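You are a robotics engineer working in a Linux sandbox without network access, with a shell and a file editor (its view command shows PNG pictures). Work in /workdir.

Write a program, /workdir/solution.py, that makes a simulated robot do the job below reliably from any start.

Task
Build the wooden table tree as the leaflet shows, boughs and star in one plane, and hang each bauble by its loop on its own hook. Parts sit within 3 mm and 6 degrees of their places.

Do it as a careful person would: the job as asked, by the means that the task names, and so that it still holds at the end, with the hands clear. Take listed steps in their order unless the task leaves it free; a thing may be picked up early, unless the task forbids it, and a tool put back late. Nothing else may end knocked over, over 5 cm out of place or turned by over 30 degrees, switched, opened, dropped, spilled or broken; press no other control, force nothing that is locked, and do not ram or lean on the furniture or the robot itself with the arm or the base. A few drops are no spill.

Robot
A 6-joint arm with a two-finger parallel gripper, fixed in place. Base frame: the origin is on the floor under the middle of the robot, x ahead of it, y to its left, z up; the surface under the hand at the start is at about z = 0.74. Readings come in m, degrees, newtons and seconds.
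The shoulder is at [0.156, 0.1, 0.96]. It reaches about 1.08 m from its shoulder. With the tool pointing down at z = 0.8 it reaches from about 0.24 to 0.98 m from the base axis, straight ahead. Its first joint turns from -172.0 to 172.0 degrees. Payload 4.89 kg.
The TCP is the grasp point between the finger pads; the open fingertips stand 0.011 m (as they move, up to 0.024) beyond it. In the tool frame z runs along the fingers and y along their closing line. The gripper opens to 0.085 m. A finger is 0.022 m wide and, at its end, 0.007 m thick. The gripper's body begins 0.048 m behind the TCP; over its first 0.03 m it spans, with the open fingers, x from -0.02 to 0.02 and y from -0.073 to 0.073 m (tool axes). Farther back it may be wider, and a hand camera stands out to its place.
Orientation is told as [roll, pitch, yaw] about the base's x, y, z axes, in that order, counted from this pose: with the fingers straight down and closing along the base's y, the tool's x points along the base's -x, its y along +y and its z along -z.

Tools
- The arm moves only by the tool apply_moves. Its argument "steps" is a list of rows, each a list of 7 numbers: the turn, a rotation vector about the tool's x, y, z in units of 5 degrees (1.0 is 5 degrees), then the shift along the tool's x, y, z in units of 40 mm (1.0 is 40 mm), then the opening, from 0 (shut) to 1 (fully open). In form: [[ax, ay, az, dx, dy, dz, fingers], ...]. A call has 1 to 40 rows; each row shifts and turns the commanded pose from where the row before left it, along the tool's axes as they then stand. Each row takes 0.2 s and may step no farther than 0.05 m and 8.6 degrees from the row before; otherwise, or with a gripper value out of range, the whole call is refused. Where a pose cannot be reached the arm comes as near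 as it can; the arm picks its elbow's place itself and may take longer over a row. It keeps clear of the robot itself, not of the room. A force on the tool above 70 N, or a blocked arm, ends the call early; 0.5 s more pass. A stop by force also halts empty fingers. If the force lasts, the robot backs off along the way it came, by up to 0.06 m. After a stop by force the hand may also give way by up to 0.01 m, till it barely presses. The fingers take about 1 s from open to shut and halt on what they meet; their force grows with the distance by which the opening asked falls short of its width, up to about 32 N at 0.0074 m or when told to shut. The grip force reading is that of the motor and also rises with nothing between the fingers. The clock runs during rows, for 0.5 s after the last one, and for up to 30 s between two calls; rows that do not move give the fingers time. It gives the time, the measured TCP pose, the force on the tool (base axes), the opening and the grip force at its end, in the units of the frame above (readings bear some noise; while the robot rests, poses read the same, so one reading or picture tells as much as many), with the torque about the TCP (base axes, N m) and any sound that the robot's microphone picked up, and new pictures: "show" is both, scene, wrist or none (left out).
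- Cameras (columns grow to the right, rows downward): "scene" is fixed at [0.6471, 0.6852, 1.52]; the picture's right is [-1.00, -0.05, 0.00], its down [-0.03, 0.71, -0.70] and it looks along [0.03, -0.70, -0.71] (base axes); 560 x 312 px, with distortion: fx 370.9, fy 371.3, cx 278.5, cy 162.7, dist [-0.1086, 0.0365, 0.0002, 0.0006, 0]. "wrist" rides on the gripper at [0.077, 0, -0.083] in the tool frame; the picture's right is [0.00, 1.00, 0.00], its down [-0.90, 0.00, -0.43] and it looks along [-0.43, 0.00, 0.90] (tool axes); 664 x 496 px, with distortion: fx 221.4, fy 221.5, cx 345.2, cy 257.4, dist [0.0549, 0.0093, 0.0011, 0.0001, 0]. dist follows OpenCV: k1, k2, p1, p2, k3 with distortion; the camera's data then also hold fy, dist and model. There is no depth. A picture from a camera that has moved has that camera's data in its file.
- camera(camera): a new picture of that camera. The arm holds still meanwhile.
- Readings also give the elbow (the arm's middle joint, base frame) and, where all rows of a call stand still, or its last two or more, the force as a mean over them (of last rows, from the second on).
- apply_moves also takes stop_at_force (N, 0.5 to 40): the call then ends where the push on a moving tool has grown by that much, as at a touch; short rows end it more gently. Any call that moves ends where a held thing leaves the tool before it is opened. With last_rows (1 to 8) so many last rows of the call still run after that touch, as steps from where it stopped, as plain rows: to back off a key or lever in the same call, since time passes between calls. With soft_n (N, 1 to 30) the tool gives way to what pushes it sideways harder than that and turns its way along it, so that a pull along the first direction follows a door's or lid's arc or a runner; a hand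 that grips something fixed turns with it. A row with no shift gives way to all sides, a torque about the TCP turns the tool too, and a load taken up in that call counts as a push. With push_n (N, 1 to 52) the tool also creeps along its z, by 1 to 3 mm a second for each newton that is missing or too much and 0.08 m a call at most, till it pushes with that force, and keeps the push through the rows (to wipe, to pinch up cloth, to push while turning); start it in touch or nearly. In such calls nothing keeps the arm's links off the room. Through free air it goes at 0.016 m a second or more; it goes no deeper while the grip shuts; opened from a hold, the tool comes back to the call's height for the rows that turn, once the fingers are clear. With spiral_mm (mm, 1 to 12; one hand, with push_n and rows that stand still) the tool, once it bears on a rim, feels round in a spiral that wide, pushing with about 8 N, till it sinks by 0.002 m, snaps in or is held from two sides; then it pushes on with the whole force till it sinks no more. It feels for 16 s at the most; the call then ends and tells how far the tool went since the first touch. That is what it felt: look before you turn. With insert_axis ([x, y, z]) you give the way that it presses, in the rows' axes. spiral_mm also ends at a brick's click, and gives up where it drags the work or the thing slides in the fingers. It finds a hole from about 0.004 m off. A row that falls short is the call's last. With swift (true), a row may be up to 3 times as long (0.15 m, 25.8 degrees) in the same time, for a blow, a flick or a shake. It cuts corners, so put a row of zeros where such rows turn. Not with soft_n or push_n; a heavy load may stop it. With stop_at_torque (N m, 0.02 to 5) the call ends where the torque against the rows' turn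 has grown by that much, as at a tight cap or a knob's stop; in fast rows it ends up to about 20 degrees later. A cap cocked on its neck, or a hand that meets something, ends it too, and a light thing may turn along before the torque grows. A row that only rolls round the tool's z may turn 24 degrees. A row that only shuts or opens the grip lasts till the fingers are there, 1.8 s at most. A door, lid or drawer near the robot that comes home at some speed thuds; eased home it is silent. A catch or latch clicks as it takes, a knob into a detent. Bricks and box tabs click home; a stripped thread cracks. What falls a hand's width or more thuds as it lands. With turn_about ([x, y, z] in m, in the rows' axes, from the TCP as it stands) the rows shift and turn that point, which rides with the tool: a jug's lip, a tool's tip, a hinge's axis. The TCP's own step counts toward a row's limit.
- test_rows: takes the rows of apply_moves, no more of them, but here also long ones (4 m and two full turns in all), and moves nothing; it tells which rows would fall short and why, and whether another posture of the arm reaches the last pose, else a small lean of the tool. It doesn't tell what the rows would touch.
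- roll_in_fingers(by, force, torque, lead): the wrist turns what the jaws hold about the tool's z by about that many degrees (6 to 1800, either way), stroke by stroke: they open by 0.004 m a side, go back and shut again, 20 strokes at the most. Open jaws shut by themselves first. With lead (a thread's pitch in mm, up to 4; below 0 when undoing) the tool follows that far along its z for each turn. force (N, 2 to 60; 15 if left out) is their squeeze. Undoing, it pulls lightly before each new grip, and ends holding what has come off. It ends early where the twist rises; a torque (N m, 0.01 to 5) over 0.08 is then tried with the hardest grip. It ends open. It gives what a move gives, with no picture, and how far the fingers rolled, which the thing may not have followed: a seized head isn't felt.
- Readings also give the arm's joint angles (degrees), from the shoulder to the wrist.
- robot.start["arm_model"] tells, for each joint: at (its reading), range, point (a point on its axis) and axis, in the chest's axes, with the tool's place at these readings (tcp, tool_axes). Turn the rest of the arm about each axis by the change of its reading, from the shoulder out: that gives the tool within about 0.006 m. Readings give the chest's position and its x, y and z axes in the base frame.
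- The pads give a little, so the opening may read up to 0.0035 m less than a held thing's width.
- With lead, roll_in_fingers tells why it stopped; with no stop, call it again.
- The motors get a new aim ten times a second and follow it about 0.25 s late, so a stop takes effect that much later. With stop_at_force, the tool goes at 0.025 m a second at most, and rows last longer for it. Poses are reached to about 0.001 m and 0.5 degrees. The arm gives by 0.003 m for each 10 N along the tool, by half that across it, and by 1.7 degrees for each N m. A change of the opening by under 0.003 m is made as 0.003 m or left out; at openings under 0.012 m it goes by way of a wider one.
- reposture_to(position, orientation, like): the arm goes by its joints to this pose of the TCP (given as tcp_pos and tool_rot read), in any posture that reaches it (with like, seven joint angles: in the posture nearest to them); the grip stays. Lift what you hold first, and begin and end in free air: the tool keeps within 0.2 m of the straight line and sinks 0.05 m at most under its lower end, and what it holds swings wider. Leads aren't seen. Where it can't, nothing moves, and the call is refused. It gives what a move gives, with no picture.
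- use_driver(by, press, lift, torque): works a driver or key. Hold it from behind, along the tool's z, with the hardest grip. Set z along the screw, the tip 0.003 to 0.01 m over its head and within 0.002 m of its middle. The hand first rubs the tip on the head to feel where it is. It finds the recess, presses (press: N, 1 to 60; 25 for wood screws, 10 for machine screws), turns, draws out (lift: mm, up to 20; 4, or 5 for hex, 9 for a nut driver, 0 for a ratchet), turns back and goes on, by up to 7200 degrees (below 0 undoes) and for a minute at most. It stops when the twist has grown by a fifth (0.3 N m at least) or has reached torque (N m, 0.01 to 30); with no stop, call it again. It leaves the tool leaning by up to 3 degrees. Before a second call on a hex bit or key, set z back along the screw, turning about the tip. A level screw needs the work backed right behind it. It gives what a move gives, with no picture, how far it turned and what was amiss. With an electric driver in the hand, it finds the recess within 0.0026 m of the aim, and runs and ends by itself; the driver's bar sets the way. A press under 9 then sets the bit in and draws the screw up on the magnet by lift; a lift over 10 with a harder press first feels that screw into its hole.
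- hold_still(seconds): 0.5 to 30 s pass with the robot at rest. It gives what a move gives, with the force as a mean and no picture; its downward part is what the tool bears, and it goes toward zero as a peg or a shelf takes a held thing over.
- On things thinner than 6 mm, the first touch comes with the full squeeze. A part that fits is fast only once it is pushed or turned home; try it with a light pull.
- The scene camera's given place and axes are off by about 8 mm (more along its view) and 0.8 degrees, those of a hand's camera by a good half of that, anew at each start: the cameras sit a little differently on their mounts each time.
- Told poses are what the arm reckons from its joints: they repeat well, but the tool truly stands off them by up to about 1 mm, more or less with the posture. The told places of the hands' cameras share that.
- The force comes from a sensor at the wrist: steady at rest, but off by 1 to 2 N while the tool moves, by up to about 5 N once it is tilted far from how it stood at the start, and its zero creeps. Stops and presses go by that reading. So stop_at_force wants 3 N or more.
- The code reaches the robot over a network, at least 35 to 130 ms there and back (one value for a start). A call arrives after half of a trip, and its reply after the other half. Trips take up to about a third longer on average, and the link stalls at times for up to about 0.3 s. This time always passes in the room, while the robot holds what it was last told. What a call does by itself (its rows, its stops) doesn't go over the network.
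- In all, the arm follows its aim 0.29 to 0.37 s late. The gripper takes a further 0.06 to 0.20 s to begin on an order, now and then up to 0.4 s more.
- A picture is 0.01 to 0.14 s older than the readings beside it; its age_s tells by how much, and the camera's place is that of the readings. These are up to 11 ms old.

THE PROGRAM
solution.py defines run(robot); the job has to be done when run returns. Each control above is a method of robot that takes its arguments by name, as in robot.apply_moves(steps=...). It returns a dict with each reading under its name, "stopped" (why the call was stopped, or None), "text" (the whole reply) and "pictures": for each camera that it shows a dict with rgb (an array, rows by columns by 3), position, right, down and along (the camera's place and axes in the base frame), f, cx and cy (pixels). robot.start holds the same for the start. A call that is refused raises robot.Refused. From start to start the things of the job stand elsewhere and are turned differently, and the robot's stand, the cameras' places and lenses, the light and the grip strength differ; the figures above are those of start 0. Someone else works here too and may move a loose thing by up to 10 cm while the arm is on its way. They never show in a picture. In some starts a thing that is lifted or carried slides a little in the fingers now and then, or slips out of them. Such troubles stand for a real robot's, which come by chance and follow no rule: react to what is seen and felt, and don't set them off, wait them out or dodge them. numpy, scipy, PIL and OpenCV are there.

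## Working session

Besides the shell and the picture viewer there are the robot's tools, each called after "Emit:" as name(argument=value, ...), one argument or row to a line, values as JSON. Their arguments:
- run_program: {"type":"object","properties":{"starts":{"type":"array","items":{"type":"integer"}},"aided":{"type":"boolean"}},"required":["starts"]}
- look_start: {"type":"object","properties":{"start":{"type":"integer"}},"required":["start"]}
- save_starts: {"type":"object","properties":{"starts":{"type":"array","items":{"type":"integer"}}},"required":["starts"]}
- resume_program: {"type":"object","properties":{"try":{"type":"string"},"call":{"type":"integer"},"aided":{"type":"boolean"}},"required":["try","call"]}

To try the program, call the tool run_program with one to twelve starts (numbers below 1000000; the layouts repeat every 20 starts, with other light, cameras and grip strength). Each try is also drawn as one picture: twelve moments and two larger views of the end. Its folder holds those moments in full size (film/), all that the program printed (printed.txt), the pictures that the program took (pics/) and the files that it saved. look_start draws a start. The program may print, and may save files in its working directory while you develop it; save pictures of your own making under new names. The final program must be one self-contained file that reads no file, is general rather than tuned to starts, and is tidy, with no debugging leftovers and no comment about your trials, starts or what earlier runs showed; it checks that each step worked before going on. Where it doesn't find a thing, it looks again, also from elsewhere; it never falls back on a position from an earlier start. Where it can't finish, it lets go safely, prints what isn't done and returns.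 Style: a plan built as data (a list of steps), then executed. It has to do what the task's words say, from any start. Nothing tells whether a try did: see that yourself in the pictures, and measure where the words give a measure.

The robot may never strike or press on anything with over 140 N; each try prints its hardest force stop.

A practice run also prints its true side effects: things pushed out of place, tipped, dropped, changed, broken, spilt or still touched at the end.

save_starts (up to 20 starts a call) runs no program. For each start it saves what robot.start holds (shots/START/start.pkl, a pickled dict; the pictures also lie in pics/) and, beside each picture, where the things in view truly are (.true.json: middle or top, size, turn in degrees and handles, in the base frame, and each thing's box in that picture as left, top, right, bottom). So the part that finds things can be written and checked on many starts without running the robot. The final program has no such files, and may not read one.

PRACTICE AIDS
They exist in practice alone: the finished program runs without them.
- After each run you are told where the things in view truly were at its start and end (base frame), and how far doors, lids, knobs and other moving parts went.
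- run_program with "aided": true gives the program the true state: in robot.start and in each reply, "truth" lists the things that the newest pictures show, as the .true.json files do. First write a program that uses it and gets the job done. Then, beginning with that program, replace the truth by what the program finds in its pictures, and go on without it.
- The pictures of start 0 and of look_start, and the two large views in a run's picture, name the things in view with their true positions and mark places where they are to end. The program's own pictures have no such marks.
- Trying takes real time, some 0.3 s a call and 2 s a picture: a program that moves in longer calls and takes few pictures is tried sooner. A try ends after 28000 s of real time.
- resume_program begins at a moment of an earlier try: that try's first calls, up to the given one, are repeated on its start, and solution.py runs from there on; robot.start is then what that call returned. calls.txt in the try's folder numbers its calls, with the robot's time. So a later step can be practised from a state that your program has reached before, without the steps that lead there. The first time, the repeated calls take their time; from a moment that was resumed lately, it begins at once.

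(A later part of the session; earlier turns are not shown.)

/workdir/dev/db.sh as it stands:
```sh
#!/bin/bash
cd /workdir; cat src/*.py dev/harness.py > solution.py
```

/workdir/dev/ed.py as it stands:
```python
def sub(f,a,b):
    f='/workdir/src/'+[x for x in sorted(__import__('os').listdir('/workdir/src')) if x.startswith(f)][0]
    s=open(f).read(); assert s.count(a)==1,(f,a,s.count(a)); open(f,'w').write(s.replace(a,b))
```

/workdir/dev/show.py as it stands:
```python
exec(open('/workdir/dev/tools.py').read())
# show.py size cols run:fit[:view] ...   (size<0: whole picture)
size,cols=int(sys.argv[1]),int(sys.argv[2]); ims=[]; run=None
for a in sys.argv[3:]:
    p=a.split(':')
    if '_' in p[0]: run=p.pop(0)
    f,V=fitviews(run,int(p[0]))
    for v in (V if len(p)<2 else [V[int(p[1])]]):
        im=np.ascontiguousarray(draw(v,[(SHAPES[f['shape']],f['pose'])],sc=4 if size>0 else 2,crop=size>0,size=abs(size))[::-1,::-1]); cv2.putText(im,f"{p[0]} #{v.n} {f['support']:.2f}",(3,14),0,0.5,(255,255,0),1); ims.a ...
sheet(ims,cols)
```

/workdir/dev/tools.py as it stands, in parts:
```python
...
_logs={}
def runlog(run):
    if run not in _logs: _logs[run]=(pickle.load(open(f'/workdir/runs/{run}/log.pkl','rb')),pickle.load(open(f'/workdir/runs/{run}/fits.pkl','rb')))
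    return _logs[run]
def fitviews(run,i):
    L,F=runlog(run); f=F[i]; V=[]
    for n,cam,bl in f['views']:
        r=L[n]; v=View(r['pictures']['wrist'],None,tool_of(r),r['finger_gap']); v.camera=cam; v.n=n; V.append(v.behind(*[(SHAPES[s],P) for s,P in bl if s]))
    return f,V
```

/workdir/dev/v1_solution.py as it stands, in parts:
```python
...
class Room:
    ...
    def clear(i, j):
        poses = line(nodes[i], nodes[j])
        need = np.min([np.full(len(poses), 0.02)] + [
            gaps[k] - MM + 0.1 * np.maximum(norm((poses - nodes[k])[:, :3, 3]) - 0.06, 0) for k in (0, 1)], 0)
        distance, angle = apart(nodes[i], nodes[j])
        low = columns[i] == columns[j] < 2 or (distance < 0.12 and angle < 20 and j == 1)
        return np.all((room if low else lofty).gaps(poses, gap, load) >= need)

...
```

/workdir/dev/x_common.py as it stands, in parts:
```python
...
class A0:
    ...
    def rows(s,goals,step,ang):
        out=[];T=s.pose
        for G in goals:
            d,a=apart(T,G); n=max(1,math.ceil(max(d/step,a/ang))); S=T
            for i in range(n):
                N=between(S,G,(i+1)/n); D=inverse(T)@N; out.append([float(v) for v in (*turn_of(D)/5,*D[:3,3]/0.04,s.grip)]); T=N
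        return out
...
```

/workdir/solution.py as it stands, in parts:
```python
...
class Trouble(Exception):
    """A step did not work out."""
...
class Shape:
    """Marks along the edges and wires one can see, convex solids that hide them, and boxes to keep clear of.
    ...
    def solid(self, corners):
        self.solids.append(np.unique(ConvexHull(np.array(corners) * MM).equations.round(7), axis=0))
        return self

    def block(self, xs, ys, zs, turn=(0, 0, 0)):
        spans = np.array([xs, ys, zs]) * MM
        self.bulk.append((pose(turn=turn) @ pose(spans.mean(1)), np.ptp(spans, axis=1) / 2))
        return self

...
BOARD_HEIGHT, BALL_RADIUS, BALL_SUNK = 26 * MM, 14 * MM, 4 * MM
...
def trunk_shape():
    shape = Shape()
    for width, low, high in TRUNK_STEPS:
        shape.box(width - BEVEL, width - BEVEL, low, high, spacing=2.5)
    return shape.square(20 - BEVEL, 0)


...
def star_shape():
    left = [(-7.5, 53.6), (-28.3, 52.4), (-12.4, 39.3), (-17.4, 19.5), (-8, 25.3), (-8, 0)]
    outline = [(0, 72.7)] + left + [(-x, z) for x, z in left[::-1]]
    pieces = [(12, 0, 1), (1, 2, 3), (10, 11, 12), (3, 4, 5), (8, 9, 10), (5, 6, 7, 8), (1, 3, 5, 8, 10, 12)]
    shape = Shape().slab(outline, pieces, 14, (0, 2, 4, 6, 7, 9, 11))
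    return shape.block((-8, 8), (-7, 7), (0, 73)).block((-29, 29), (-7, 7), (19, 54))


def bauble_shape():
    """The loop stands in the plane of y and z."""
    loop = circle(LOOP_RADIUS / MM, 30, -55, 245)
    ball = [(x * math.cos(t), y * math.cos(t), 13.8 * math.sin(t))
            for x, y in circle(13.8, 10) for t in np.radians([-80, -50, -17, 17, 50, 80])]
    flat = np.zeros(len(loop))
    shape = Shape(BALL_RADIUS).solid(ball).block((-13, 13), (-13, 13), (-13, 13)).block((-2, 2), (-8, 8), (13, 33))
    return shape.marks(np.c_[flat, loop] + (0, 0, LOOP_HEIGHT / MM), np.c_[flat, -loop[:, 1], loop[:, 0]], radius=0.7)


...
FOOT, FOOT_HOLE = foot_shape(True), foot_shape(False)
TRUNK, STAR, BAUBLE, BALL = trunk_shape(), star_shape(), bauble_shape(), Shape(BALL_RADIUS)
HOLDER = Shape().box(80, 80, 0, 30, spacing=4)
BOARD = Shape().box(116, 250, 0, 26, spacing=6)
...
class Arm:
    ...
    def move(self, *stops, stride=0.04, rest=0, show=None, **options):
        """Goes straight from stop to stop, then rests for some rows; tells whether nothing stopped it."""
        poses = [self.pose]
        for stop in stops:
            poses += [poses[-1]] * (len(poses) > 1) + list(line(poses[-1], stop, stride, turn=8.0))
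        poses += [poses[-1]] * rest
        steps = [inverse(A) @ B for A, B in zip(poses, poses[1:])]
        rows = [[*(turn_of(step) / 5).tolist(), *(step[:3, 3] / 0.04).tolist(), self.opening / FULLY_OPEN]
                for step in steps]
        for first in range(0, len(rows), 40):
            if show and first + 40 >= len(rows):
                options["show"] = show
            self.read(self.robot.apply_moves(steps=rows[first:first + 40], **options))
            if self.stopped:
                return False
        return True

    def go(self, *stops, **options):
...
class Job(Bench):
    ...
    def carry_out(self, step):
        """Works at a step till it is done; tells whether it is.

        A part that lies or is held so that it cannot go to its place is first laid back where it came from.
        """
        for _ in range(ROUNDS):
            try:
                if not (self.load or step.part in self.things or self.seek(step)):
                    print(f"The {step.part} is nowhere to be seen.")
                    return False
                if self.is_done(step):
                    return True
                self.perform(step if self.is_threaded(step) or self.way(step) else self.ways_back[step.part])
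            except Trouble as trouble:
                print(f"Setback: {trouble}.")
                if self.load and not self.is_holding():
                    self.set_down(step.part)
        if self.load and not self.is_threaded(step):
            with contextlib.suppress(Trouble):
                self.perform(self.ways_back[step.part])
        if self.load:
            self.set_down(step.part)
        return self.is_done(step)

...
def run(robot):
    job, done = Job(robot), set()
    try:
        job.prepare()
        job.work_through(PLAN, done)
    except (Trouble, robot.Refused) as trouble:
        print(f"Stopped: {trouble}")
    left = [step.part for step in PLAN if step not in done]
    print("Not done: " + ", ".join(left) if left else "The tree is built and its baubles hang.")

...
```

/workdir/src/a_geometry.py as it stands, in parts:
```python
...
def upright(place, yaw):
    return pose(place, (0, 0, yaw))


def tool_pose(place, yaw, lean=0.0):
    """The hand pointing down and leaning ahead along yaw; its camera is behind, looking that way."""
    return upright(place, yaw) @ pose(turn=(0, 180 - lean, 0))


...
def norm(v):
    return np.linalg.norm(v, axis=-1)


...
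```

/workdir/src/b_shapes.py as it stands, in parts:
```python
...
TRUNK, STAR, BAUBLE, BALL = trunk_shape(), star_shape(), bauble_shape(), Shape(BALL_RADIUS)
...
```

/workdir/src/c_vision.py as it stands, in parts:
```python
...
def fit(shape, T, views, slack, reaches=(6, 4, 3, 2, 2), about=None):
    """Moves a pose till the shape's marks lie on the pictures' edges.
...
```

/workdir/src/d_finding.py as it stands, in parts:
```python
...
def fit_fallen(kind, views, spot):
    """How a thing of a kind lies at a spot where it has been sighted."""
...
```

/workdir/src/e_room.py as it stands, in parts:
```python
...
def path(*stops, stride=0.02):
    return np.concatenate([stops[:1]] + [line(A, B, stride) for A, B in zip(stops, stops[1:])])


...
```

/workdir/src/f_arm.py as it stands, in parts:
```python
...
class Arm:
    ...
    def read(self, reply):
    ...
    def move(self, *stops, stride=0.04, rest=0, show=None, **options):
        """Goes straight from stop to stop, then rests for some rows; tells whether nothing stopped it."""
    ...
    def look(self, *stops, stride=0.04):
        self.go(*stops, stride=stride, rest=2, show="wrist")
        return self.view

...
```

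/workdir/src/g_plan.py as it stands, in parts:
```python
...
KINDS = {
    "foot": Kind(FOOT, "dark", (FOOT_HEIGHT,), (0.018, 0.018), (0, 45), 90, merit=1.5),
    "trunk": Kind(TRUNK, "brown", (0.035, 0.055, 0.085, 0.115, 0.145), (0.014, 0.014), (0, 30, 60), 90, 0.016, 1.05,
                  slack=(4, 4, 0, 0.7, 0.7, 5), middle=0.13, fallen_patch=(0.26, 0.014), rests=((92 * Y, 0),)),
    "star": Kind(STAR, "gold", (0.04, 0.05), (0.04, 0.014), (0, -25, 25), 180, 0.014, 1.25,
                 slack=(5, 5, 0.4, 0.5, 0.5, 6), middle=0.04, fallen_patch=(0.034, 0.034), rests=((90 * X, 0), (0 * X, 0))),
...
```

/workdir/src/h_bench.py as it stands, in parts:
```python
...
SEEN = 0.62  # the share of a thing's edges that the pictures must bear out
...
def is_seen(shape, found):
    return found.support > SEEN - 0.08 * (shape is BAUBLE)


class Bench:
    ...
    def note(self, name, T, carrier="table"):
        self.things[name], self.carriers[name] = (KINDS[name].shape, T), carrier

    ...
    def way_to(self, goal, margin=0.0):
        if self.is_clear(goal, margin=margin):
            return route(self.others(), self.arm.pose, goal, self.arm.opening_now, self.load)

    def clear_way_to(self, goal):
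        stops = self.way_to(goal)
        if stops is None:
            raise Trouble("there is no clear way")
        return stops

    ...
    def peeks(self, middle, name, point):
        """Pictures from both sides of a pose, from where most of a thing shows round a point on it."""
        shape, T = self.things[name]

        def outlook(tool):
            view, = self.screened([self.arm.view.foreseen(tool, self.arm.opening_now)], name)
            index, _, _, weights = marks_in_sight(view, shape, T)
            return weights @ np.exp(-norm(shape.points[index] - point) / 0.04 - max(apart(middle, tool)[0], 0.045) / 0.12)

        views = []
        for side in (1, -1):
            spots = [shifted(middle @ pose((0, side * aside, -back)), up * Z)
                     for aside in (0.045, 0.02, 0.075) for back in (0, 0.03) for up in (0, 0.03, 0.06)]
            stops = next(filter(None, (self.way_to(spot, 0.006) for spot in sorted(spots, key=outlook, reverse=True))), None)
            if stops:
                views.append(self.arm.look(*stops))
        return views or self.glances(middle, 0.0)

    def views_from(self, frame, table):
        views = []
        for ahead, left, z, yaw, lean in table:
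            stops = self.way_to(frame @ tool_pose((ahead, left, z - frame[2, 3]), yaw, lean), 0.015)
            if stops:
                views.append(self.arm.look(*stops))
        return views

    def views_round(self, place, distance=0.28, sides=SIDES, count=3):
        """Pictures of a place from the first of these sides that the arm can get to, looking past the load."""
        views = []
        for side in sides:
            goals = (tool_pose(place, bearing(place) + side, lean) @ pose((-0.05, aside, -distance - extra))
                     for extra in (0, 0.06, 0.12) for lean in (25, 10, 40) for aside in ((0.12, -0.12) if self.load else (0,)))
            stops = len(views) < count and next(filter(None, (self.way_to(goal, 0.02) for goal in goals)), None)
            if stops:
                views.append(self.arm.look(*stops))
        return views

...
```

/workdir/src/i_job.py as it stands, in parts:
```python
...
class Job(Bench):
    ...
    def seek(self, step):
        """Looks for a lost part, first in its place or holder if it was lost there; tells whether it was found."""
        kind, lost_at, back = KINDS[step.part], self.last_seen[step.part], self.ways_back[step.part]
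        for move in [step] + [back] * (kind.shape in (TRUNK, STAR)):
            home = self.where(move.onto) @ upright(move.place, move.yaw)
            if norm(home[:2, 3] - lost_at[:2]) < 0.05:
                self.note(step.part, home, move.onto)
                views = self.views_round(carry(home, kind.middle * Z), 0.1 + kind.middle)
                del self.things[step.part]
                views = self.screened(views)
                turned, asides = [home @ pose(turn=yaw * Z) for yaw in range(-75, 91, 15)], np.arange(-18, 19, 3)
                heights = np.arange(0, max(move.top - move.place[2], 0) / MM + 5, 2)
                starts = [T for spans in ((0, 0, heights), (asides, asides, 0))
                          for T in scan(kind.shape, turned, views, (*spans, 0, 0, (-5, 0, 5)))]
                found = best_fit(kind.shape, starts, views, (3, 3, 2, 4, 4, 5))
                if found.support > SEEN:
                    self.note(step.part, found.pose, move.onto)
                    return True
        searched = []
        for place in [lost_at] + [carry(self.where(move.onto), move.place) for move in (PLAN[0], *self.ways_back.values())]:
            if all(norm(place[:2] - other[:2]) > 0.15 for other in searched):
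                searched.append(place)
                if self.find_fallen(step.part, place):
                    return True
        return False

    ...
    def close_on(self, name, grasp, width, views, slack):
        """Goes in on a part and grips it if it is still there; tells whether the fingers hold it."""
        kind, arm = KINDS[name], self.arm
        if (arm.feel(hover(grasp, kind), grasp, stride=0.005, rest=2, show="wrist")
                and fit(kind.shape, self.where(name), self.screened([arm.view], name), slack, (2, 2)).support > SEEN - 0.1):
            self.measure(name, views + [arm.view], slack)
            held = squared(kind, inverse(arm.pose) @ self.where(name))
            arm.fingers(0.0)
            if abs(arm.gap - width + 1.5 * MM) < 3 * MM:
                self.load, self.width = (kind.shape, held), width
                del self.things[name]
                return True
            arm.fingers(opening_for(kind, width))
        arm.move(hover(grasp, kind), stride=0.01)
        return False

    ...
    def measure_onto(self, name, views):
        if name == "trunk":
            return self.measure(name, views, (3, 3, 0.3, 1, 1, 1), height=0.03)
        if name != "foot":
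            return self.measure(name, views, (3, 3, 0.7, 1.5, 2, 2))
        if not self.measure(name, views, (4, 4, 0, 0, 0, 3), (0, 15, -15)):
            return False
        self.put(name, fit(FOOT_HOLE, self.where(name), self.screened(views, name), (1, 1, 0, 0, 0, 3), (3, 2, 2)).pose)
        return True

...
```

```bash
cd /workdir && python3 - <<'E'
exec(open('dev/ed.py').read())
sub('h_','''    def clear_way_to(self, goal):
''','''    def look_from_first(self, goals, margin):
        """A list with the picture from the first of these poses that the arm can get to, if any."""
        stops = next(filter(None, (self.way_to(goal, margin) for goal in goals)), None)
        return [self.arm.look(*stops)] if stops else []

    def clear_way_to(self, goal):
''')
sub('h_','''            stops = next(filter(None, (self.way_to(spot, 0.006) for spot in sorted(spots, key=outlook, reverse=True))), None)
            if stops:
                views.append(self.arm.look(*stops))
''','''            views += self.look_from_first(sorted(spots, key=outlook, reverse=True), 0.006)
''')
sub('h_','''            stops = self.way_to(frame @ tool_pose((ahead, left, z - frame[2, 3]), yaw, lean), 0.015)
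            if stops:
                views.append(self.arm.look(*stops))
''','''            goals = [frame @ tool_pose((ahead - back, left, z - frame[2, 3]), yaw, lean) for back in (0, 0.08)]
            views += self.look_from_first(goals, 0.015)
''')
sub('h_','''            stops = len(views) < count and next(filter(None, (self.way_to(goal, 0.02) for goal in goals)), None)
            if stops:
                views.append(self.arm.look(*stops))
''','''            if len(views) < count:
                views += self.look_from_first(goals, 0.02)
''')
sub('h_','SEEN - 0.08 * (shape is BAUBLE)','SEEN - 0.12 * (shape is BAUBLE)')
sub('i_','''                if found.support > SEEN:
                    self.note(step.part, found.pose, move.onto)''','''                if is_seen(kind.shape, found):
                    self.note(step.part, found.pose, move.onto)''')
sub('i_','(2, 2)).support > SEEN - 0.1)','(2, 2)).support > SEEN - 0.2)')
sub('i_','(3, 3, 0.3, 1, 1, 1), height=0.03','(3, 3, 0.6, 1, 1, 1), height=0.03')
E
cat dev/t43.py | head -40; ls dev; grep -l "fit_fallen" dev/*.py
```

```text
import pickle,numpy as np,collections
np.set_printoptions(precision=2,suppress=True,linewidth=180)
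D=pickle.load(open('/tmp/cands0.pkl','rb'))+pickle.load(open('/tmp/cands1.pkl','rb'))
def good(st,tol=lambda sc:0.8): return (st[:,2]>0)&(np.abs(st[:,0])<tol(st[:,3]))
def avg(g,w): return (g*w).sum()/max(w.sum(),1e-9)
def s0(st): return avg(good(st),st[:,1])
def s0t(st): return avg(good(st,lambda sc:np.clip(.5*sc,.8,1.6)),st[:,1])
def sdir(st,tol=lambda sc:0.8):
    g=good(st,tol); a=st[:,11]**2
    return (avg(g,st[:,1]*a)+avg(g,st[:,1]*(1-a)))/2
def sdirt(st): return sdir(st,lambda sc:np.clip(.5*sc,.8,1.6))
def sv(st,tol=lambda sc:0.8): return avg(good(st,tol),st[:,1]*st[:,11]**2)
def svt(st): return sv(st,lambda sc:np.clip(.5*sc,.8,1.6))
def s31(st): return (3*svt(st)+avg(good(st,lambda sc:np.clip(.5*sc,.8,1.6)),st[:,1]*st[:,10]**2))/4
def bad(c,name): return np.linalg.norm(c['err'])>3.2 or abs(c['dt'])>3.5
for name,S in (('s0',s0),('s0t',s0t),('sdir',sdir),('sdirt',sdirt),('sv',sv),('svt',svt),('s31',s31)):
    for d in D:
        for c in d['cands']: c['s']=S(c['st']) if len(c['st']) else 0
    for lam,hy in ((0,.08),(0,.03),(.01,.03),(.02,.03),(.02,.08),(.02,0),(.04,.03)):
        n=collections.Counter()
        for d in D:
            cs=d['cands']; m=[c['s']-lam*c['d'][0]**2+(hy if i==0 else 0) for i,c in enumerate(cs)]
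            if all(bad(c,d['name']) for c in cs): n['none']+=1; continue
            if bad(cs[int(np.argmax(m))],d['name']): n[d['mode']+' '+d['name'][:4]]+=1
        print(name,lam,hy,sum(n.values())-n['none'],dict(sorted(n.items())))
print(len(D))
base.py
cal0.py
db.sh
di.sh
e1.py
e2.py
ed.py
eye0.npy
harness.py
inject.py
lay.py
meas0.py
meas1.py
mont.py
mounts.pkl
noway.py
replay.py
show.py
sup.py
t1.py
t10.py
t11.py
t12.py
t13.py
t14.py
t15.py
t16.py
t17.py
t18.py
t19.py
t2.py
t20.py
t21.py
t22.py
t23.py
t24.py
t25.py
t26.py
t27.py
t28.py
t29.py
t3.py
t30.py
t31.py
t32.py
t33.py
t34.py
t35.py
t36.py
t37.py
t38.py
t39.py
t4.py
t40.py
t41.py
t42.py
t43.py
t44.py
t45.py
t46.py
t47.py
t48.py
t49.py
t5.py
t50.py
t51.py
t52.py
t53.py
t54.py
t6.py
t7.py
t8.py
t9.py
tools.py
tr.sh
v1_solution.py
vis0.py
x1.py
x2.py
x3.py
x4.py
x5.py
x6.py
x7.py
x8.py
x_common.py
xb.sh
```

```bash
cd /workdir && cat > dev/t55.py <<'E'
exec(open('/workdir/dev/tools.py').read())
LOOP=copy.copy(BAUBLE); LOOP.ball=0
for run in sorted(os.path.basename(p) for pat in sys.argv[1:] for p in glob.glob(f'runs/{pat}_*')):
    L,F=runlog(run)
    for i,f in enumerate(F):
        if f['shape']=='BAUBLE' and tuple(f['slack'])==(2,2,2,10,10,10):
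            _,V=fitviews(run,i)
            ts=[t for v in V for t in L[v.n].get('truth',[])]
            t=min(ts,key=lambda t:norm(np.array(t['centre'])-f['pose'][:3,3]))
            g=fit_fallen(KINDS['red bauble 1'],V,upright((*f['pose'][:2,3],f['pose'][2,3]-.014),0))
            print(run,i,len(V),'sup %.2f now %.2f loop %.2f'%(f['support'],g.support,fit(LOOP,g.pose,V,(.3,.3,.3,2,2,2),(2,2)).support),t['name'],'%.0f'%(1000*norm(np.array(t['centre'])-f['pose'][:3,3])),flush=True)
    _logs.clear()
E
python3 dev/t55.py 025 026
```

```text
026_start69 70 3 sup 0.76 now 0.77 loop 0.84 looped red bauble 9
026_start79 76 3 sup 0.80 now 0.81 loop 0.82 looped red bauble 10
026_start79 95 3 sup 0.48 now 0.52 loop 0.50 looped red bauble 85
026_start79 97 3 sup 0.57 now 0.63 loop 0.58 tree leaflet 146
026_start79 99 3 sup 0.82 now 0.82 loop 0.76 looped silver bauble 9
026_start79 140 3 sup 0.59 now 0.57 loop 0.39 looped blue bauble 10
026_start79 142 3 sup 0.64 now 0.64 loop 0.55 looped blue bauble 10
026_start79 151 3 sup 0.71 now 0.71 loop 0.64 looped blue bauble 9
```

```bash
cd /workdir && python3 dev/show.py 300 4 026_start79:95:0 026_start79:97:0 026_start79:97:1 026_start79:140:0 026_start79:142:0 026_start79:142:1 026_start79:151:0 026_start79:99:0
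```

```text
(no output)
```

View /workdir/v/a.png

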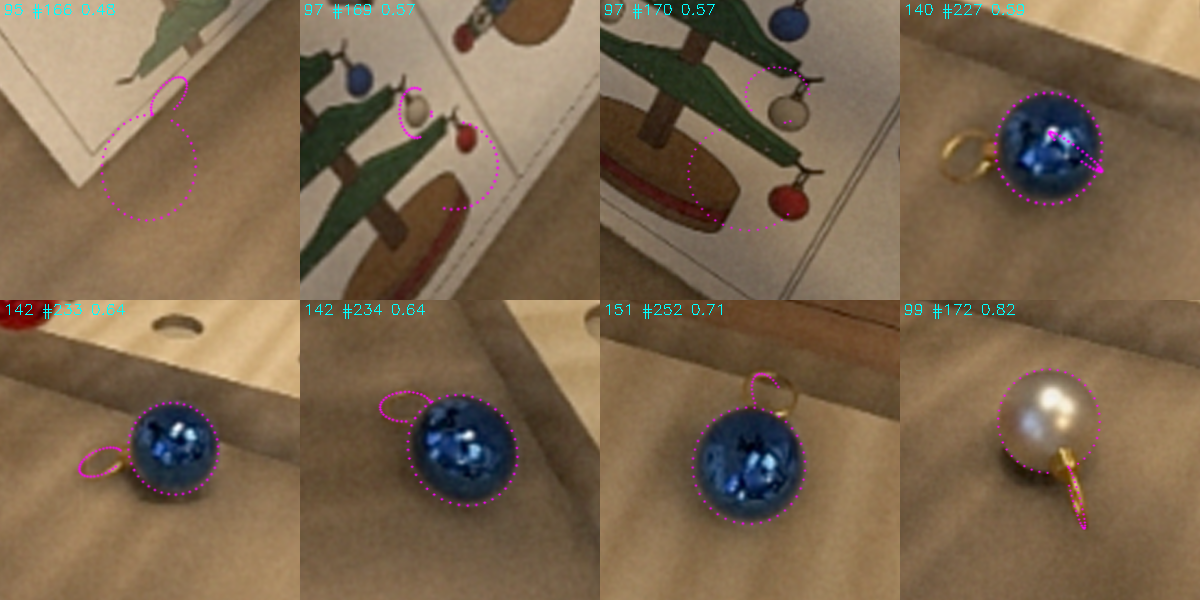

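```bash
cd /workdir && python3 - <<'E'
exec(open('dev/ed.py').read())
sub('b_','''def bauble_shape():
    """The loop stands in the plane of y and z."""''','''def bauble_shape(with_outline):
    """The loop stands in the plane of y and z."""''')
sub('b_','''    shape = Shape(BALL_RADIUS).solid(ball).block((-13, 13), (-13, 13), (-13, 13)).block((-2, 2), (-8, 8), (13, 33))
''','''    shape = Shape(BALL_RADIUS * with_outline).solid(ball)
    shape.block((-13, 13), (-13, 13), (-13, 13)).block((-2, 2), (-8, 8), (13, 33))
''')
sub('b_','''TRUNK, STAR, BAUBLE, BALL = trunk_shape(), star_shape(), bauble_shape(), Shape(BALL_RADIUS)
''','''BAUBLE, LOOP, BALL = bauble_shape(True), bauble_shape(False), Shape(BALL_RADIUS)
TRUNK, STAR = trunk_shape(), star_shape()
''')
sub('h_','''                if found.support > SEEN:
                    self.note(name, found.pose)''','''                lacks_loop = kind.shape is BAUBLE and not is_seen(BAUBLE, fit(LOOP, found.pose, views, (0, 0, 0, 2, 2, 2), (2, 2)))
                if found.support > SEEN and not lacks_loop:
                    self.note(name, found.pose)''')
sub('f_','''            self.read(self.robot.apply_moves(steps=rows[first:first + 40], **options))
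''','''            try:
                self.read(self.robot.apply_moves(steps=rows[first:first + 40], **options))
            except self.robot.Refused as refusal:
                raise Trouble(f"a move was refused: {refusal}") from refusal
''')
sub('i_','''    except (Trouble, robot.Refused) as trouble:
        print(f"Stopped: {trouble}")''','''    except Trouble as trouble:
        print(f"Stopped: {trouble}.")''')
E
dev/db.sh; python3 -c "import ast;ast.parse(open('solution.py').read())"
```

```text
(no output)
```

Emit:
run_program(
  starts=[92,93,94,95,96,97,98,99,100,101,102,103],
  aided=true,
)

```text
start 92: the program ran to its end; ended at 589 s after 193 calls; force stops 0; side effects: none; picture: runs/028_start92/film.png
truly, at the start (base frame, m): round tree foot middle [0.652, -0.094, 0.758], turned -167.0 degrees; stepped tree trunk middle [0.952, -0.072, 0.878], turned -163.0 degrees; tree star middle [0.582, -0.316, 0.802], turned -119.0 degrees; long fir bough middle [0.898, 0.167, 0.757], turned -30.0 degrees; looped red bauble middle [0.442, -0.204, 0.785], turned -119.0 degrees; looped red bauble middle [0.413, -0.256, 0.785], turned -119.0 degrees; medium fir bough middle [0.863, 0.092, 0.757], turned -45.0 degrees; looped silver bauble middle [0.491, -0.231, 0.785], turned -119.0 degrees; looped silver bauble middle [0.461, -0.284, 0.785], turned -119.0 degrees; short fir bough middle [0.722, 0.078, 0.757], turned -37.0 degrees; looped blue bauble middle [0.54, -0.259, 0.785], turned -119.0 degrees; looped blue bauble middle [0.51, -0.311, 0.785], turned -119.0 degrees
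truly, at the end (base frame, m): round tree foot middle [0.652, -0.095, 0.758], turned -168.0 degrees; stepped tree trunk middle [0.652, -0.095, 0.879], turned -168.0 degrees; tree star middle [0.652, -0.095, 1.026], turned -77.0 degrees; long fir bough middle [0.652, -0.095, 0.845], turned -78.0 degrees; looped red bauble middle [0.627, 0.028, 0.81], turned 101.0 degrees; looped red bauble middle [0.677, -0.217, 0.81], turned 99.0 degrees; medium fir bough middle [0.652, -0.095, 0.909], turned -78.0 degrees; looped silver bauble middle [0.633, -0.004, 0.874], turned 101.0 degrees; looped silver bauble middle [0.67, -0.186, 0.875], turned 103.0 degrees; short fir bough middle [0.652, -0.095, 0.973], turned -78.0 degrees; looped blue bauble middle [0.64, -0.035, 0.938], turned 100.0 degrees; looped blue bauble middle [0.664, -0.154, 0.939], turned 103.0 degrees; dimpled bauble board middle [0.502, -0.272, 0.753], turned -119.0 degrees; tree leaflet middle [0.799, -0.362, 0.873], turned -131.0 degrees
The tree is built and its baubles hang.

start 93: the program ran to its end; ended at 607 s after 187 calls; force stops 0; side effects: none; picture: runs/028_start93/film.png
truly, at the start (base frame, m): round tree foot middle [0.273, -0.504, 0.758], turned -162.0 degrees; stepped tree trunk middle [0.474, -0.698, 0.878], turned -168.0 degrees; tree star middle [0.054, -0.553, 0.802], turned 180.0 degrees; long fir bough middle [0.576, -0.542, 0.757], turned 97.0 degrees; looped red bauble middle [0.084, -0.376, 0.785], turned 180.0 degrees; looped red bauble middle [0.024, -0.376, 0.785], turned 180.0 degrees; medium fir bough middle [0.506, -0.512, 0.757], turned -95.0 degrees; looped silver bauble middle [0.084, -0.432, 0.785], turned 180.0 degrees; looped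 silver bauble middle [0.024, -0.432, 0.785], turned 180.0 degrees; short fir bough middle [0.424, -0.469, 0.757], turned -102.0 degrees; looped blue bauble middle [0.084, -0.488, 0.785], turned 180.0 degrees; looped blue bauble middle [0.024, -0.488, 0.785], turned 180.0 degrees; dimpled bauble board middle [0.054, -0.461, 0.753], turned 180.0 degrees; tree leaflet middle [0.166, -0.782, 0.873], turned 177.0 degrees
truly, at the end (base frame, m): round tree foot middle [0.272, -0.504, 0.758], turned -163.0 degrees; stepped tree trunk middle [0.272, -0.504, 0.879], turned -163.0 degrees; tree star middle [0.273, -0.504, 1.026], turned 17.0 degrees; long fir bough middle [0.273, -0.504, 0.845], turned -163.0 degrees; looped red bauble middle [0.153, -0.541, 0.81], turned 17.0 degrees; looped red bauble middle [0.391, -0.468, 0.81], turned -164.0 degrees; medium fir bough middle [0.273, -0.504, 0.909], turned 18.0 degrees; looped silver bauble middle [0.184, -0.532, 0.874], turned 18.0 degrees; looped silver bauble middle [0.361, -0.476, 0.874], turned -162.0 degrees; short fir bough middle [0.273, -0.504, 0.973], turned 17.0 degrees; looped blue bauble middle [0.215, -0.522, 0.938], turned 15.0 degrees; looped blue bauble middle [0.331, -0.486, 0.938], turned -164.0 degrees; dimpled bauble board middle [0.054, -0.461, 0.753], turned 180.0 degrees; tree leaflet middle [0.166, -0.782, 0.873], turned 177.0 degrees
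The tree is built and its baubles hang.

start 94: the program ran to its end; ended at 576 s after 190 calls; force stops 0; side effects: none; picture: runs/028_start94/film.png
truly, at the start (base frame, m): round tree foot middle [0.586, -0.226, 0.758], turned -111.0 degrees; stepped tree trunk middle [0.835, -0.094, 0.878], turned -132.0 degrees; tree star middle [0.428, -0.386, 0.802], turned -134.0 degrees; long fir bough middle [0.841, 0.131, 0.757], turned -34.0 degrees; looped red bauble middle [0.322, -0.241, 0.785], turned -134.0 degrees; looped red bauble middle [0.28, -0.284, 0.785], turned -134.0 degrees; medium fir bough middle [0.717, 0.094, 0.757], turned 115.0 degrees; looped silver bauble middle [0.362, -0.28, 0.785], turned -134.0 degrees; looped silver bauble middle [0.32, -0.323, 0.785], turned -134.0 degrees; short fir bough middle [0.655, -0.083, 0.757], turned -43.0 degrees; looped blue bauble middle [0.402, -0.319, 0.785], turned -134.0 degrees; looped blue bauble middle [0.36, -0.362, 0.785], turned -134.0 degrees; dimpled bauble board middle [0.362, -0.322, 0.753], turned -134.0 degrees; trunk holder block middle [0.835, -0.094, 0.755], turned -132.0 degrees
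truly, at the end (base frame, m): round tree foot middle [0.586, -0.226, 0.758], turned -111.0 degrees; stepped tree trunk middle [0.586, -0.226, 0.879], turned -111.0 degrees; tree star middle [0.586, -0.226, 1.026], turned -111.0 degrees; long fir bough middle [0.586, -0.226, 0.845], turned -111.0 degrees; looped red bauble middle [0.631, -0.109, 0.81], turned 69.0 degrees; looped red bauble middle [0.542, -0.343, 0.81], turned 65.0 degrees; medium fir bough middle [0.586, -0.226, 0.909], turned 69.0 degrees; looped silver bauble middle [0.62, -0.139, 0.874], turned 70.0 degrees; looped silver bauble middle [0.553, -0.313, 0.874], turned 67.0 degrees; short fir bough middle [0.586, -0.226, 0.973], turned -111.0 degrees; looped blue bauble middle [0.608, -0.17, 0.938], turned 67.0 degrees; looped blue bauble middle [0.564, -0.282, 0.938], turned 66.0 degrees; dimpled bauble board middle [0.362, -0.322, 0.753], turned -134.0 degrees; tree leaflet middle [0.761, -0.397, 0.873], turned -135.0 degrees
The tree is built and its baubles hang.

start 95: the program ran to its end; ended at 652 s after 195 calls; force stops 0; side effects: none; picture: runs/028_start95/film.png
truly, at the start (base frame, m): round tree foot middle [0.542, -0.163, 0.758], turned -33.0 degrees; stepped tree trunk middle [0.854, -0.1, 0.878], turned -107.0 degrees; tree star middle [0.504, -0.425, 0.802], turned -135.0 degrees; long fir bough middle [0.848, 0.062, 0.757], turned 129.0 degrees; looped red bauble middle [0.401, -0.279, 0.785], turned -135.0 degrees; looped red bauble middle [0.358, -0.321, 0.785], turned -135.0 degrees; medium fir bough middle [0.729, 0.044, 0.757], turned 122.0 degrees; looped silver bauble middle [0.44, -0.318, 0.785], turned -135.0 degrees; looped silver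 bauble middle [0.398, -0.361, 0.785], turned -135.0 degrees; short fir bough middle [0.69, -0.103, 0.757], turned 142.0 degrees; looped blue bauble middle [0.48, -0.358, 0.785], turned -135.0 degrees; looped blue bauble middle [0.437, -0.4, 0.785], turned -135.0 degrees
truly, at the end (base frame, m): round tree foot middle [0.542, -0.163, 0.758], turned -33.0 degrees; stepped tree trunk middle [0.542, -0.163, 0.879], turned -123.0 degrees; tree star middle [0.542, -0.163, 1.026], turned -123.0 degrees; long fir bough middle [0.542, -0.163, 0.845], turned -124.0 degrees; looped red bauble middle [0.472, -0.267, 0.81], turned -126.0 degrees; looped red bauble middle [0.611, -0.059, 0.81], turned 55.0 degrees; medium fir bough middle [0.541, -0.163, 0.909], turned -123.0 degrees; looped silver bauble middle [0.491, -0.241, 0.874], turned -128.0 degrees; looped silver bauble middle [0.592, -0.085, 0.874], turned 58.0 degrees; short fir bough middle [0.541, -0.163, 0.973], turned 57.0 degrees; looped blue bauble middle [0.575, -0.112, 0.938], turned 56.0 degrees; looped blue bauble middle [0.508, -0.214, 0.938], turned -125.0 degrees; dimpled bauble board middle [0.439, -0.36, 0.753], turned -135.0 degrees; tree leaflet middle [0.743, -0.424, 0.873], turned -135.0 degrees
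The tree is built and its baubles hang.

start 96: the program ran to its end; ended at 596 s after 189 calls; force stops 0; side effects: none; picture: runs/028_start96/film.png
truly, at the start (base frame, m): round tree foot middle [0.657, -0.023, 0.758], turned 145.0 degrees; stepped tree trunk middle [0.876, 0.04, 0.878], turned -141.0 degrees; tree star middle [0.548, -0.283, 0.802], turned -157.0 degrees; long fir bough middle [0.999, 0.208, 0.757], turned 137.0 degrees; looped red bauble middle [0.505, -0.109, 0.785], turned -157.0 degrees; looped red bauble middle [0.45, -0.133, 0.785], turned -157.0 degrees; medium fir bough middle [0.875, 0.204, 0.757], turned -43.0 degrees; looped silver bauble middle [0.527, -0.16, 0.785], turned -157.0 degrees; looped silver bauble middle [0.472, -0.184, 0.785], turned -157.0 degrees; short fir bough middle [0.726, 0.144, 0.757], turned -39.0 degrees; looped blue bauble middle [0.55, -0.212, 0.785], turned -157.0 degrees; looped blue bauble middle [0.495, -0.235, 0.785], turned -157.0 degrees; capless gold bauble middle [0.913, 0.447, 0.782], turned -135.0 degrees
truly, at the end (base frame, m): round tree foot middle [0.657, -0.024, 0.758], turned 144.0 degrees; stepped tree trunk middle [0.657, -0.024, 0.879], turned 144.0 degrees; tree star middle [0.657, -0.024, 1.026], turned -124.0 degrees; long fir bough middle [0.657, -0.024, 0.845], turned -126.0 degrees; looped red bauble middle [0.585, -0.125, 0.81], turned -124.0 degrees; looped red bauble middle [0.731, 0.077, 0.81], turned 54.0 degrees; medium fir bough middle [0.657, -0.024, 0.909], turned 55.0 degrees; looped silver bauble middle [0.603, -0.099, 0.874], turned -125.0 degrees; looped silver bauble middle [0.711, 0.052, 0.874], turned 53.0 degrees; short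 fir bough middle [0.657, -0.024, 0.973], turned 55.0 degrees; looped blue bauble middle [0.622, -0.073, 0.938], turned -125.0 degrees; looped blue bauble middle [0.692, 0.026, 0.938], turned 54.0 degrees; dimpled bauble board middle [0.512, -0.199, 0.753], turned -157.0 degrees; tree leaflet middle [0.832, -0.255, 0.873], turned -135.0 degrees; trunk holder block middle [0.876, 0.04, 0.755], turned -141.0 degrees
The tree is built and its baubles hang.

start 97: the program ran to its end; ended at 652 s after 204 calls; force stops 0; side effects: none; picture: runs/028_start97/film.png
truly, at the start (base frame, m): round tree foot middle [0.629, -0.006, 0.758], turned -78.0 degrees; stepped tree trunk middle [0.777, 0.176, 0.878], turned -87.0 degrees; tree star middle [0.723, -0.198, 0.802], turned -73.0 degrees; long fir bough middle [0.67, 0.347, 0.757], turned -11.0 degrees; looped red bauble middle [0.545, -0.222, 0.785], turned -73.0 degrees; looped red bauble middle [0.563, -0.279, 0.785], turned -73.0 degrees; medium fir bough middle [0.606, 0.253, 0.757], turned 5.0 degrees; looped silver bauble middle [0.599, -0.205, 0.785], turned -73.0 degrees; looped silver bauble middle [0.616, -0.263, 0.785], turned -73.0 degrees; short fir bough middle [0.576, 0.179, 0.757], turned 178.0 degrees; looped blue bauble middle [0.652, -0.189, 0.785], turned -73.0 degrees; looped blue bauble middle [0.67, -0.246, 0.785], turned -73.0 degrees; capless gold bauble middle [0.592, 0.511, 0.782], turned -90.0 degrees; capless gold bauble middle [0.53, 0.511, 0.782], turned -90.0 degrees; capless gold bauble middle [0.654, 0.511, 0.782], turned -90.0 degrees; trunk holder block middle [0.777, 0.176, 0.755], turned -87.0 degrees
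truly, at the end (base frame, m): round tree foot middle [0.629, -0.006, 0.758], turned -78.0 degrees; stepped tree trunk middle [0.629, -0.006, 0.879], turned -78.0 degrees; tree star middle [0.629, -0.006, 1.026], turned 101.0 degrees; long fir bough middle [0.629, -0.006, 0.845], turned -79.0 degrees; looped red bauble middle [0.604, 0.116, 0.81], turned -79.0 degrees; looped red bauble middle [0.654, -0.129, 0.81], turned 102.0 degrees; medium fir bough middle [0.629, -0.006, 0.909], turned -79.0 degrees; looped silver bauble middle [0.646, -0.097, 0.874], turned 100.0 degrees; looped silver bauble middle [0.611, 0.084, 0.874], turned -80.0 degrees; short fir bough middle [0.629, -0.006, 0.973], turned 101.0 degrees; looped blue bauble middle [0.617, 0.053, 0.938], turned 98.0 degrees; looped blue bauble middle [0.64, -0.066, 0.938], turned -79.0 degrees; dimpled bauble board middle [0.635, -0.225, 0.753], turned -73.0 degrees; tree leaflet middle [0.941, -0.111, 0.873], turned -88.0 degrees; trunk holder block middle [0.777, 0.176, 0.755], turned -87.0 degrees
The tree is built and its baubles hang.

start 98: the program ran to its end; ended at 605 s after 187 calls; force stops 0; side effects: none; picture: runs/028_start98/film.png
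truly, at the start (base frame, m): round tree foot middle [0.602, -0.197, 0.758], turned -47.0 degrees; stepped tree trunk middle [0.772, -0.113, 0.878], turned -155.0 degrees; tree star middle [0.494, -0.421, 0.802], turned -135.0 degrees; long fir bough middle [0.877, 0.018, 0.757], turned -52.0 degrees; looped red bauble middle [0.389, -0.275, 0.785], turned -135.0 degrees; looped red bauble middle [0.347, -0.318, 0.785], turned -135.0 degrees; medium fir bough middle [0.751, 0.052, 0.757], turned -45.0 degrees; looped silver bauble middle [0.429, -0.315, 0.785], turned -135.0 degrees; looped silver bauble middle [0.386, -0.357, 0.785], turned -135.0 degrees; short fir bough middle [0.583, 0.028, 0.757], turned 99.0 degrees; looped blue bauble middle [0.468, -0.354, 0.785], turned -135.0 degrees; looped blue bauble middle [0.426, -0.397, 0.785], turned -135.0 degrees
truly, at the end (base frame, m): round tree foot middle [0.602, -0.197, 0.758], turned -47.0 degrees; stepped tree trunk middle [0.602, -0.197, 0.879], turned 133.0 degrees; tree star middle [0.602, -0.197, 1.026], turned -136.0 degrees; long fir bough middle [0.602, -0.197, 0.845], turned 43.0 degrees; looped red bauble middle [0.511, -0.282, 0.81], turned -134.0 degrees; looped red bauble middle [0.693, -0.112, 0.81], turned -137.0 degrees; medium fir bough middle [0.602, -0.197, 0.909], turned 43.0 degrees; looped silver bauble middle [0.534, -0.261, 0.874], turned -136.0 degrees; looped silver bauble middle [0.67, -0.134, 0.874], turned -137.0 degrees; short fir bough middle [0.602, -0.197, 0.973], turned -137.0 degrees; looped blue bauble middle [0.558, -0.238, 0.938], turned -138.0 degrees; looped blue bauble middle [0.647, -0.156, 0.938], turned 43.0 degrees; dimpled bauble board middle [0.429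, -0.357, 0.753], turned -135.0 degrees; tree leaflet middle [0.761, -0.397, 0.873], turned -135.0 degrees; trunk holder block middle [0.772, -0.114, 0.755], turned -155.0 degrees
The tree is built and its baubles hang.

start 99: the program ran to its end; ended at 571 s after 188 calls; force stops 0; side effects: none; picture: runs/028_start99/film.png
truly, at the start (base frame, m): round tree foot middle [0.541, -0.544, 0.758], turned 24.0 degrees; stepped tree trunk middle [0.747, -0.42, 0.878], turned -125.0 degrees; tree star middle [0.428, -0.724, 0.802], turned -134.0 degrees; long fir bough middle [0.869, -0.279, 0.757], turned -60.0 degrees; looped red bauble middle [0.322, -0.579, 0.785], turned -134.0 degrees; looped red bauble middle [0.28, -0.622, 0.785], turned -134.0 degrees; medium fir bough middle [0.769, -0.325, 0.757], turned -42.0 degrees; looped silver bauble middle [0.362, -0.618, 0.785], turned -134.0 degrees; looped silver bauble middle [0.321, -0.661, 0.785], turned -134.0 degrees; short fir bough middle [0.584, -0.323, 0.757], turned 172.0 degrees; looped blue bauble middle [0.403, -0.657, 0.785], turned -134.0 degrees; looped blue bauble middle [0.361, -0.7, 0.785], turned -134.0 degrees; dimpled bauble board middle [0.362, -0.66, 0.753], turned -134.0 degrees
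truly, at the end (base frame, m): round tree foot middle [0.541, -0.544, 0.758], turned 24.0 degrees; stepped tree trunk middle [0.541, -0.544, 0.879], turned -156.0 degrees; tree star middle [0.542, -0.544, 1.026], turned 23.0 degrees; long fir bough middle [0.541, -0.544, 0.845], turned 23.0 degrees; looped red bauble middle [0.427, -0.594, 0.81], turned 22.0 degrees; looped red bauble middle [0.656, -0.495, 0.81], turned -159.0 degrees; medium fir bough middle [0.541, -0.544, 0.909], turned 23.0 degrees; looped silver bauble middle [0.456, -0.58, 0.875], turned -154.0 degrees; looped silver bauble middle [0.627, -0.507, 0.874], turned 24.0 degrees; short fir bough middle [0.541, -0.544, 0.973], turned -157.0 degrees; looped blue bauble middle [0.486, -0.568, 0.938], turned -161.0 degrees; looped blue bauble middle [0.597, -0.521, 0.938], turned 21.0 degrees; dimpled bauble board middle [0.363, -0.66, 0.753], turned -134.0 degrees; tree leaflet middle [0.67, -0.738, 0.873], turned -136.0 degrees; trunk holder block middle [0.747, -0.42, 0.755], turned -125.0 degrees
The tree is built and its baubles hang.

start 100: the program ran to its end; ended at 562 s after 185 calls; force stops 0; side effects: none; picture: runs/028_start100/film.png
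truly, at the start (base frame, m): round tree foot middle [0.592, 0.003, 0.758], turned 9.0 degrees; stepped tree trunk middle [0.887, -0.088, 0.878], turned -131.0 degrees; tree star middle [0.521, -0.253, 0.802], turned -133.0 degrees; long fir bough middle [0.908, 0.205, 0.757], turned 148.0 degrees; looped red bauble middle [0.413, -0.109, 0.785], turned -133.0 degrees; looped red bauble middle [0.372, -0.153, 0.785], turned -133.0 degrees; medium fir bough middle [0.799, 0.151, 0.757], turned -26.0 degrees; looped silver bauble middle [0.454, -0.148, 0.785], turned -133.0 degrees; looped silver bauble middle [0.413, -0.192, 0.785], turned -133.0 degrees; short fir bough middle [0.716, 0.101, 0.757], turned -49.0 degrees; looped blue bauble middle [0.495, -0.187, 0.785], turned -133.0 degrees; looped blue bauble middle [0.453, -0.23, 0.785], turned -133.0 degrees
truly, at the end (base frame, m): round tree foot middle [0.592, 0.003, 0.758], turned 9.0 degrees; stepped tree trunk middle [0.592, 0.003, 0.879], turned -81.0 degrees; tree star middle [0.592, 0.003, 1.026], turned 99.0 degrees; long fir bough middle [0.592, 0.003, 0.845], turned 98.0 degrees; looped red bauble middle [0.575, 0.126, 0.81], turned 97.0 degrees; looped red bauble middle [0.609, -0.121, 0.81], turned -83.0 degrees; medium fir bough middle [0.592, 0.003, 0.909], turned -82.0 degrees; looped silver bauble middle [0.58, 0.095, 0.874], turned 98.0 degrees; looped silver bauble middle [0.605, -0.089, 0.874], turned -82.0 degrees; short fir bough middle [0.592, 0.002, 0.973], turned 98.0 degrees; looped blue bauble middle [0.601, -0.058, 0.938], turned -79.0 degrees; looped blue bauble middle [0.584, 0.063, 0.938], turned 97.0 degrees; dimpled bauble board middle [0.454, -0.19, 0.753], turned -133.0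 degrees; tree leaflet middle [0.724, -0.321, 0.873], turned -131.0 degrees
The tree is built and its baubles hang.

start 101: the program ran to its end; ended at 643 s after 159 calls; force stops 0; side effects: none; picture: runs/028_start101/film.png
truly, at the start (base frame, m): round tree foot middle [0.526, 0.037, 0.758], turned -34.0 degrees; stepped tree trunk middle [0.888, 0.033, 0.878], turned -116.0 degrees; tree star middle [0.475, -0.221, 0.802], turned -138.0 degrees; long fir bough middle [0.888, 0.288, 0.757], turned -69.0 degrees; looped red bauble middle [0.378, -0.07, 0.785], turned -138.0 degrees; looped red bauble middle [0.333, -0.11, 0.785], turned -138.0 degrees; medium fir bough middle [0.807, 0.21, 0.757], turned -48.0 degrees; looped silver bauble middle [0.415, -0.111, 0.785], turned -138.0 degrees; looped silver bauble middle [0.371, -0.152, 0.785], turned -138.0 degrees; short fir bough middle [0.694, 0.175, 0.757], turned -84.0 degrees; looped blue bauble middle [0.453, -0.153, 0.785], turned -138.0 degrees; looped blue bauble middle [0.409, -0.193, 0.785], turned -138.0 degrees; dimpled bauble board middle [0.413, -0.153, 0.753], turned -138.0 degrees; tree leaflet middle [0.759, -0.269, 0.873], turned -144.0 degrees
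truly, at the end (base frame, m): round tree foot middle [0.526, 0.037, 0.758], turned -34.0 degrees; stepped tree trunk middle [0.526, 0.037, 0.879], turned -124.0 degrees; tree star middle [0.475, -0.221, 0.802], turned -138.0 degrees; long fir bough middle [0.892, 0.314, 0.752], turned 170.0 degrees; looped red bauble middle [0.378, -0.07, 0.785], turned -138.0 degrees; looped red bauble middle [0.333, -0.11, 0.785], turned -138.0 degrees; medium fir bough middle [0.807, 0.21, 0.757], turned -48.0 degrees; looped silver bauble middle [0.415, -0.111, 0.785], turned -138.0 degrees; looped silver bauble middle [0.371, -0.152, 0.785], turned -138.0 degrees; short fir bough middle [0.694, 0.175, 0.757], turned -84.0 degrees; looped blue bauble middle [0.453, -0.153, 0.785], turned -138.0 degrees; looped blue bauble middle [0.409, -0.193, 0.785], turned -138.0 degrees; capless gold bauble middle [1.001, 0.359, 0.782], turned -135.0 degrees; stemmed pine cone middle [1.04, 0.32, 0.778], turned -135.0 degrees; trunk holder block middle [0.888, 0.033, 0.755], turned -116.0 degrees; capless gold bauble middle [0.957, 0.403, 0.782], turned -135.0 degrees
Setback: stopped in row 6: the held thing left the tool; the commanded pose is now the measured one.
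Setback: stopped in row 5: the held thing left the tool; the commanded pose is now the measured one.
Not done: long bough, medium bough, short bough, star, red bauble 1, red bauble 2, silver bauble 1, silver bauble 2, blue bauble 1, blue bauble 2

start 102: the program ran to its end; ended at 541 s after 184 calls; force stops 0; side effects: none; picture: runs/028_start102/film.png
truly, at the start (base frame, m): round tree foot middle [0.62, -0.054, 0.758], turned -74.0 degrees; stepped tree trunk middle [0.805, 0.011, 0.878], turned -133.0 degrees; tree star middle [0.563, -0.31, 0.802], turned -135.0 degrees; long fir bough middle [0.856, 0.173, 0.757], turned -51.0 degrees; looped red bauble middle [0.459, -0.165, 0.785], turned -135.0 degrees; looped red bauble middle [0.416, -0.207, 0.785], turned -135.0 degrees; medium fir bough middle [0.77, 0.167, 0.757], turned -45.0 degrees; looped silver bauble middle [0.498, -0.204, 0.785], turned -135.0 degrees; looped silver bauble middle [0.456, -0.247, 0.785], turned -135.0 degrees; short fir bough middle [0.662, 0.164, 0.757], turned -59.0 degrees; looped blue bauble middle [0.538, -0.243, 0.785], turned -135.0 degrees; looped blue bauble middle [0.496, -0.286, 0.785], turned -135.0 degrees; dimpled bauble board middle [0.498, -0.246, 0.753], turned -135.0 degrees; tree leaflet middle [0.796, -0.291, 0.873], turned -135.0 degrees
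truly, at the end (base frame, m): round tree foot middle [0.62, -0.054, 0.758], turned -74.0 degrees; stepped tree trunk middle [0.62, -0.054, 0.879], turned -74.0 degrees; tree star middle [0.62, -0.054, 1.026], turned 107.0 degrees; long fir bough middle [0.619, -0.054, 0.845], turned -74.0 degrees; looped red bauble middle [0.585, 0.066, 0.81], turned 106.0 degrees; looped red bauble middle [0.654, -0.174, 0.81], turned -82.0 degrees; medium fir bough middle [0.619, -0.054, 0.909], turned -74.0 degrees; looped silver bauble middle [0.594, 0.035, 0.874], turned 106.0 degrees; looped silver bauble middle [0.645, -0.143, 0.874], turned -78.0 degrees; short fir bough middle [0.62, -0.054, 0.973], turned -74.0 degrees; looped blue bauble middle [0.603, 0.004, 0.938], turned 106.0 degrees; looped blue bauble middle [0.636, -0.113, 0.938], turned -76.0 degrees; dimpled bauble board middle [0.498, -0.246, 0.753], turned -135.0 degrees; tree leaflet middle [0.796, -0.291, 0.873], turned -135.0 degrees; trunk holder block middle [0.805, 0.011, 0.755], turned -133.0 degrees
The tree is built and its baubles hang.

start 103: the program ran to its end; ended at 1813 s after 401 calls; force stops 1, the hardest at 88 N; side effects: bt foot on the floor; bt rack on the floor; bt trunk on the floor; bt star on the floor; bt long on the floor; bt red0 on the floor; picture: runs/028_start103/film.png
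truly, at the start (base frame, m): round tree foot middle [0.73, -0.077, 0.758], turned 106.0 degrees; stepped tree trunk middle [0.938, 0.016, 0.878], turned -138.0 degrees; tree star middle [0.569, -0.226, 0.802], turned -121.0 degrees; long fir bough middle [0.993, 0.191, 0.757], turned 107.0 degrees; looped red bauble middle [0.432, -0.11, 0.785], turned -121.0 degrees; looped red bauble middle [0.402, -0.162, 0.785], turned -121.0 degrees; medium fir bough middle [0.807, 0.197, 0.757], turned -50.0 degrees; looped silver bauble middle [0.48, -0.139, 0.785], turned -121.0 degrees; looped silver bauble middle [0.45, -0.19, 0.785], turned -121.0 degrees; short fir bough middle [0.627, 0.098, 0.757], turned 60.0 degrees; looped blue bauble middle [0.529, -0.167, 0.785], turned -121.0 degrees; looped blue bauble middle [0.498, -0.219, 0.785], turned -121.0 degrees; dimpled bauble board middle [0.49, -0.179, 0.753], turned -121.0 degrees
truly, at the end (base frame, m): round tree foot middle [0.165, -0.094, 0.117], turned 46.0 degrees; stepped tree trunk middle [0.411, -0.081, 0.012], turned -64.0 degrees; tree star middle [0.372, -0.495, 0.007], turned 101.0 degrees; long fir bough middle [0.397, -0.088, 0.012], turned -64.0 degrees; looped red bauble middle [0.566, 0.557, 0.012], turned 159.0 degrees; medium fir bough middle [0.492, -0.04, 0.012], turned 120.0 degrees; looped silver bauble middle [0.733, -0.058, 0.751], turned 22.0 degrees; short fir bough middle [0.309, 0.467, 0.017], turned -116.0 degrees
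Setback: stopped in row 10: the force on the tool passed its limit at 88 N (the readings are from after the stop); the commanded pose is now the measured one.
Setback: the silver bauble 1 is not where it was.
The silver bauble 1 is nowhere to be seen.
Setback: the silver bauble 2 is not where it was.
The silver bauble 2 is nowhere to be seen.
Setback: the blue bauble 1 is not where it was.
The blue bauble 1 is nowhere to be seen.
Setback: the blue bauble 2 is not where it was.
The blue bauble 2 is nowhere to be seen.
The red bauble 1 is nowhere to be seen.
The red bauble 2 is nowhere to be seen.
Not done: red bauble 1, red bauble 2, silver bauble 1, silver bauble 2, blue bauble 1, blue bauble 2
```

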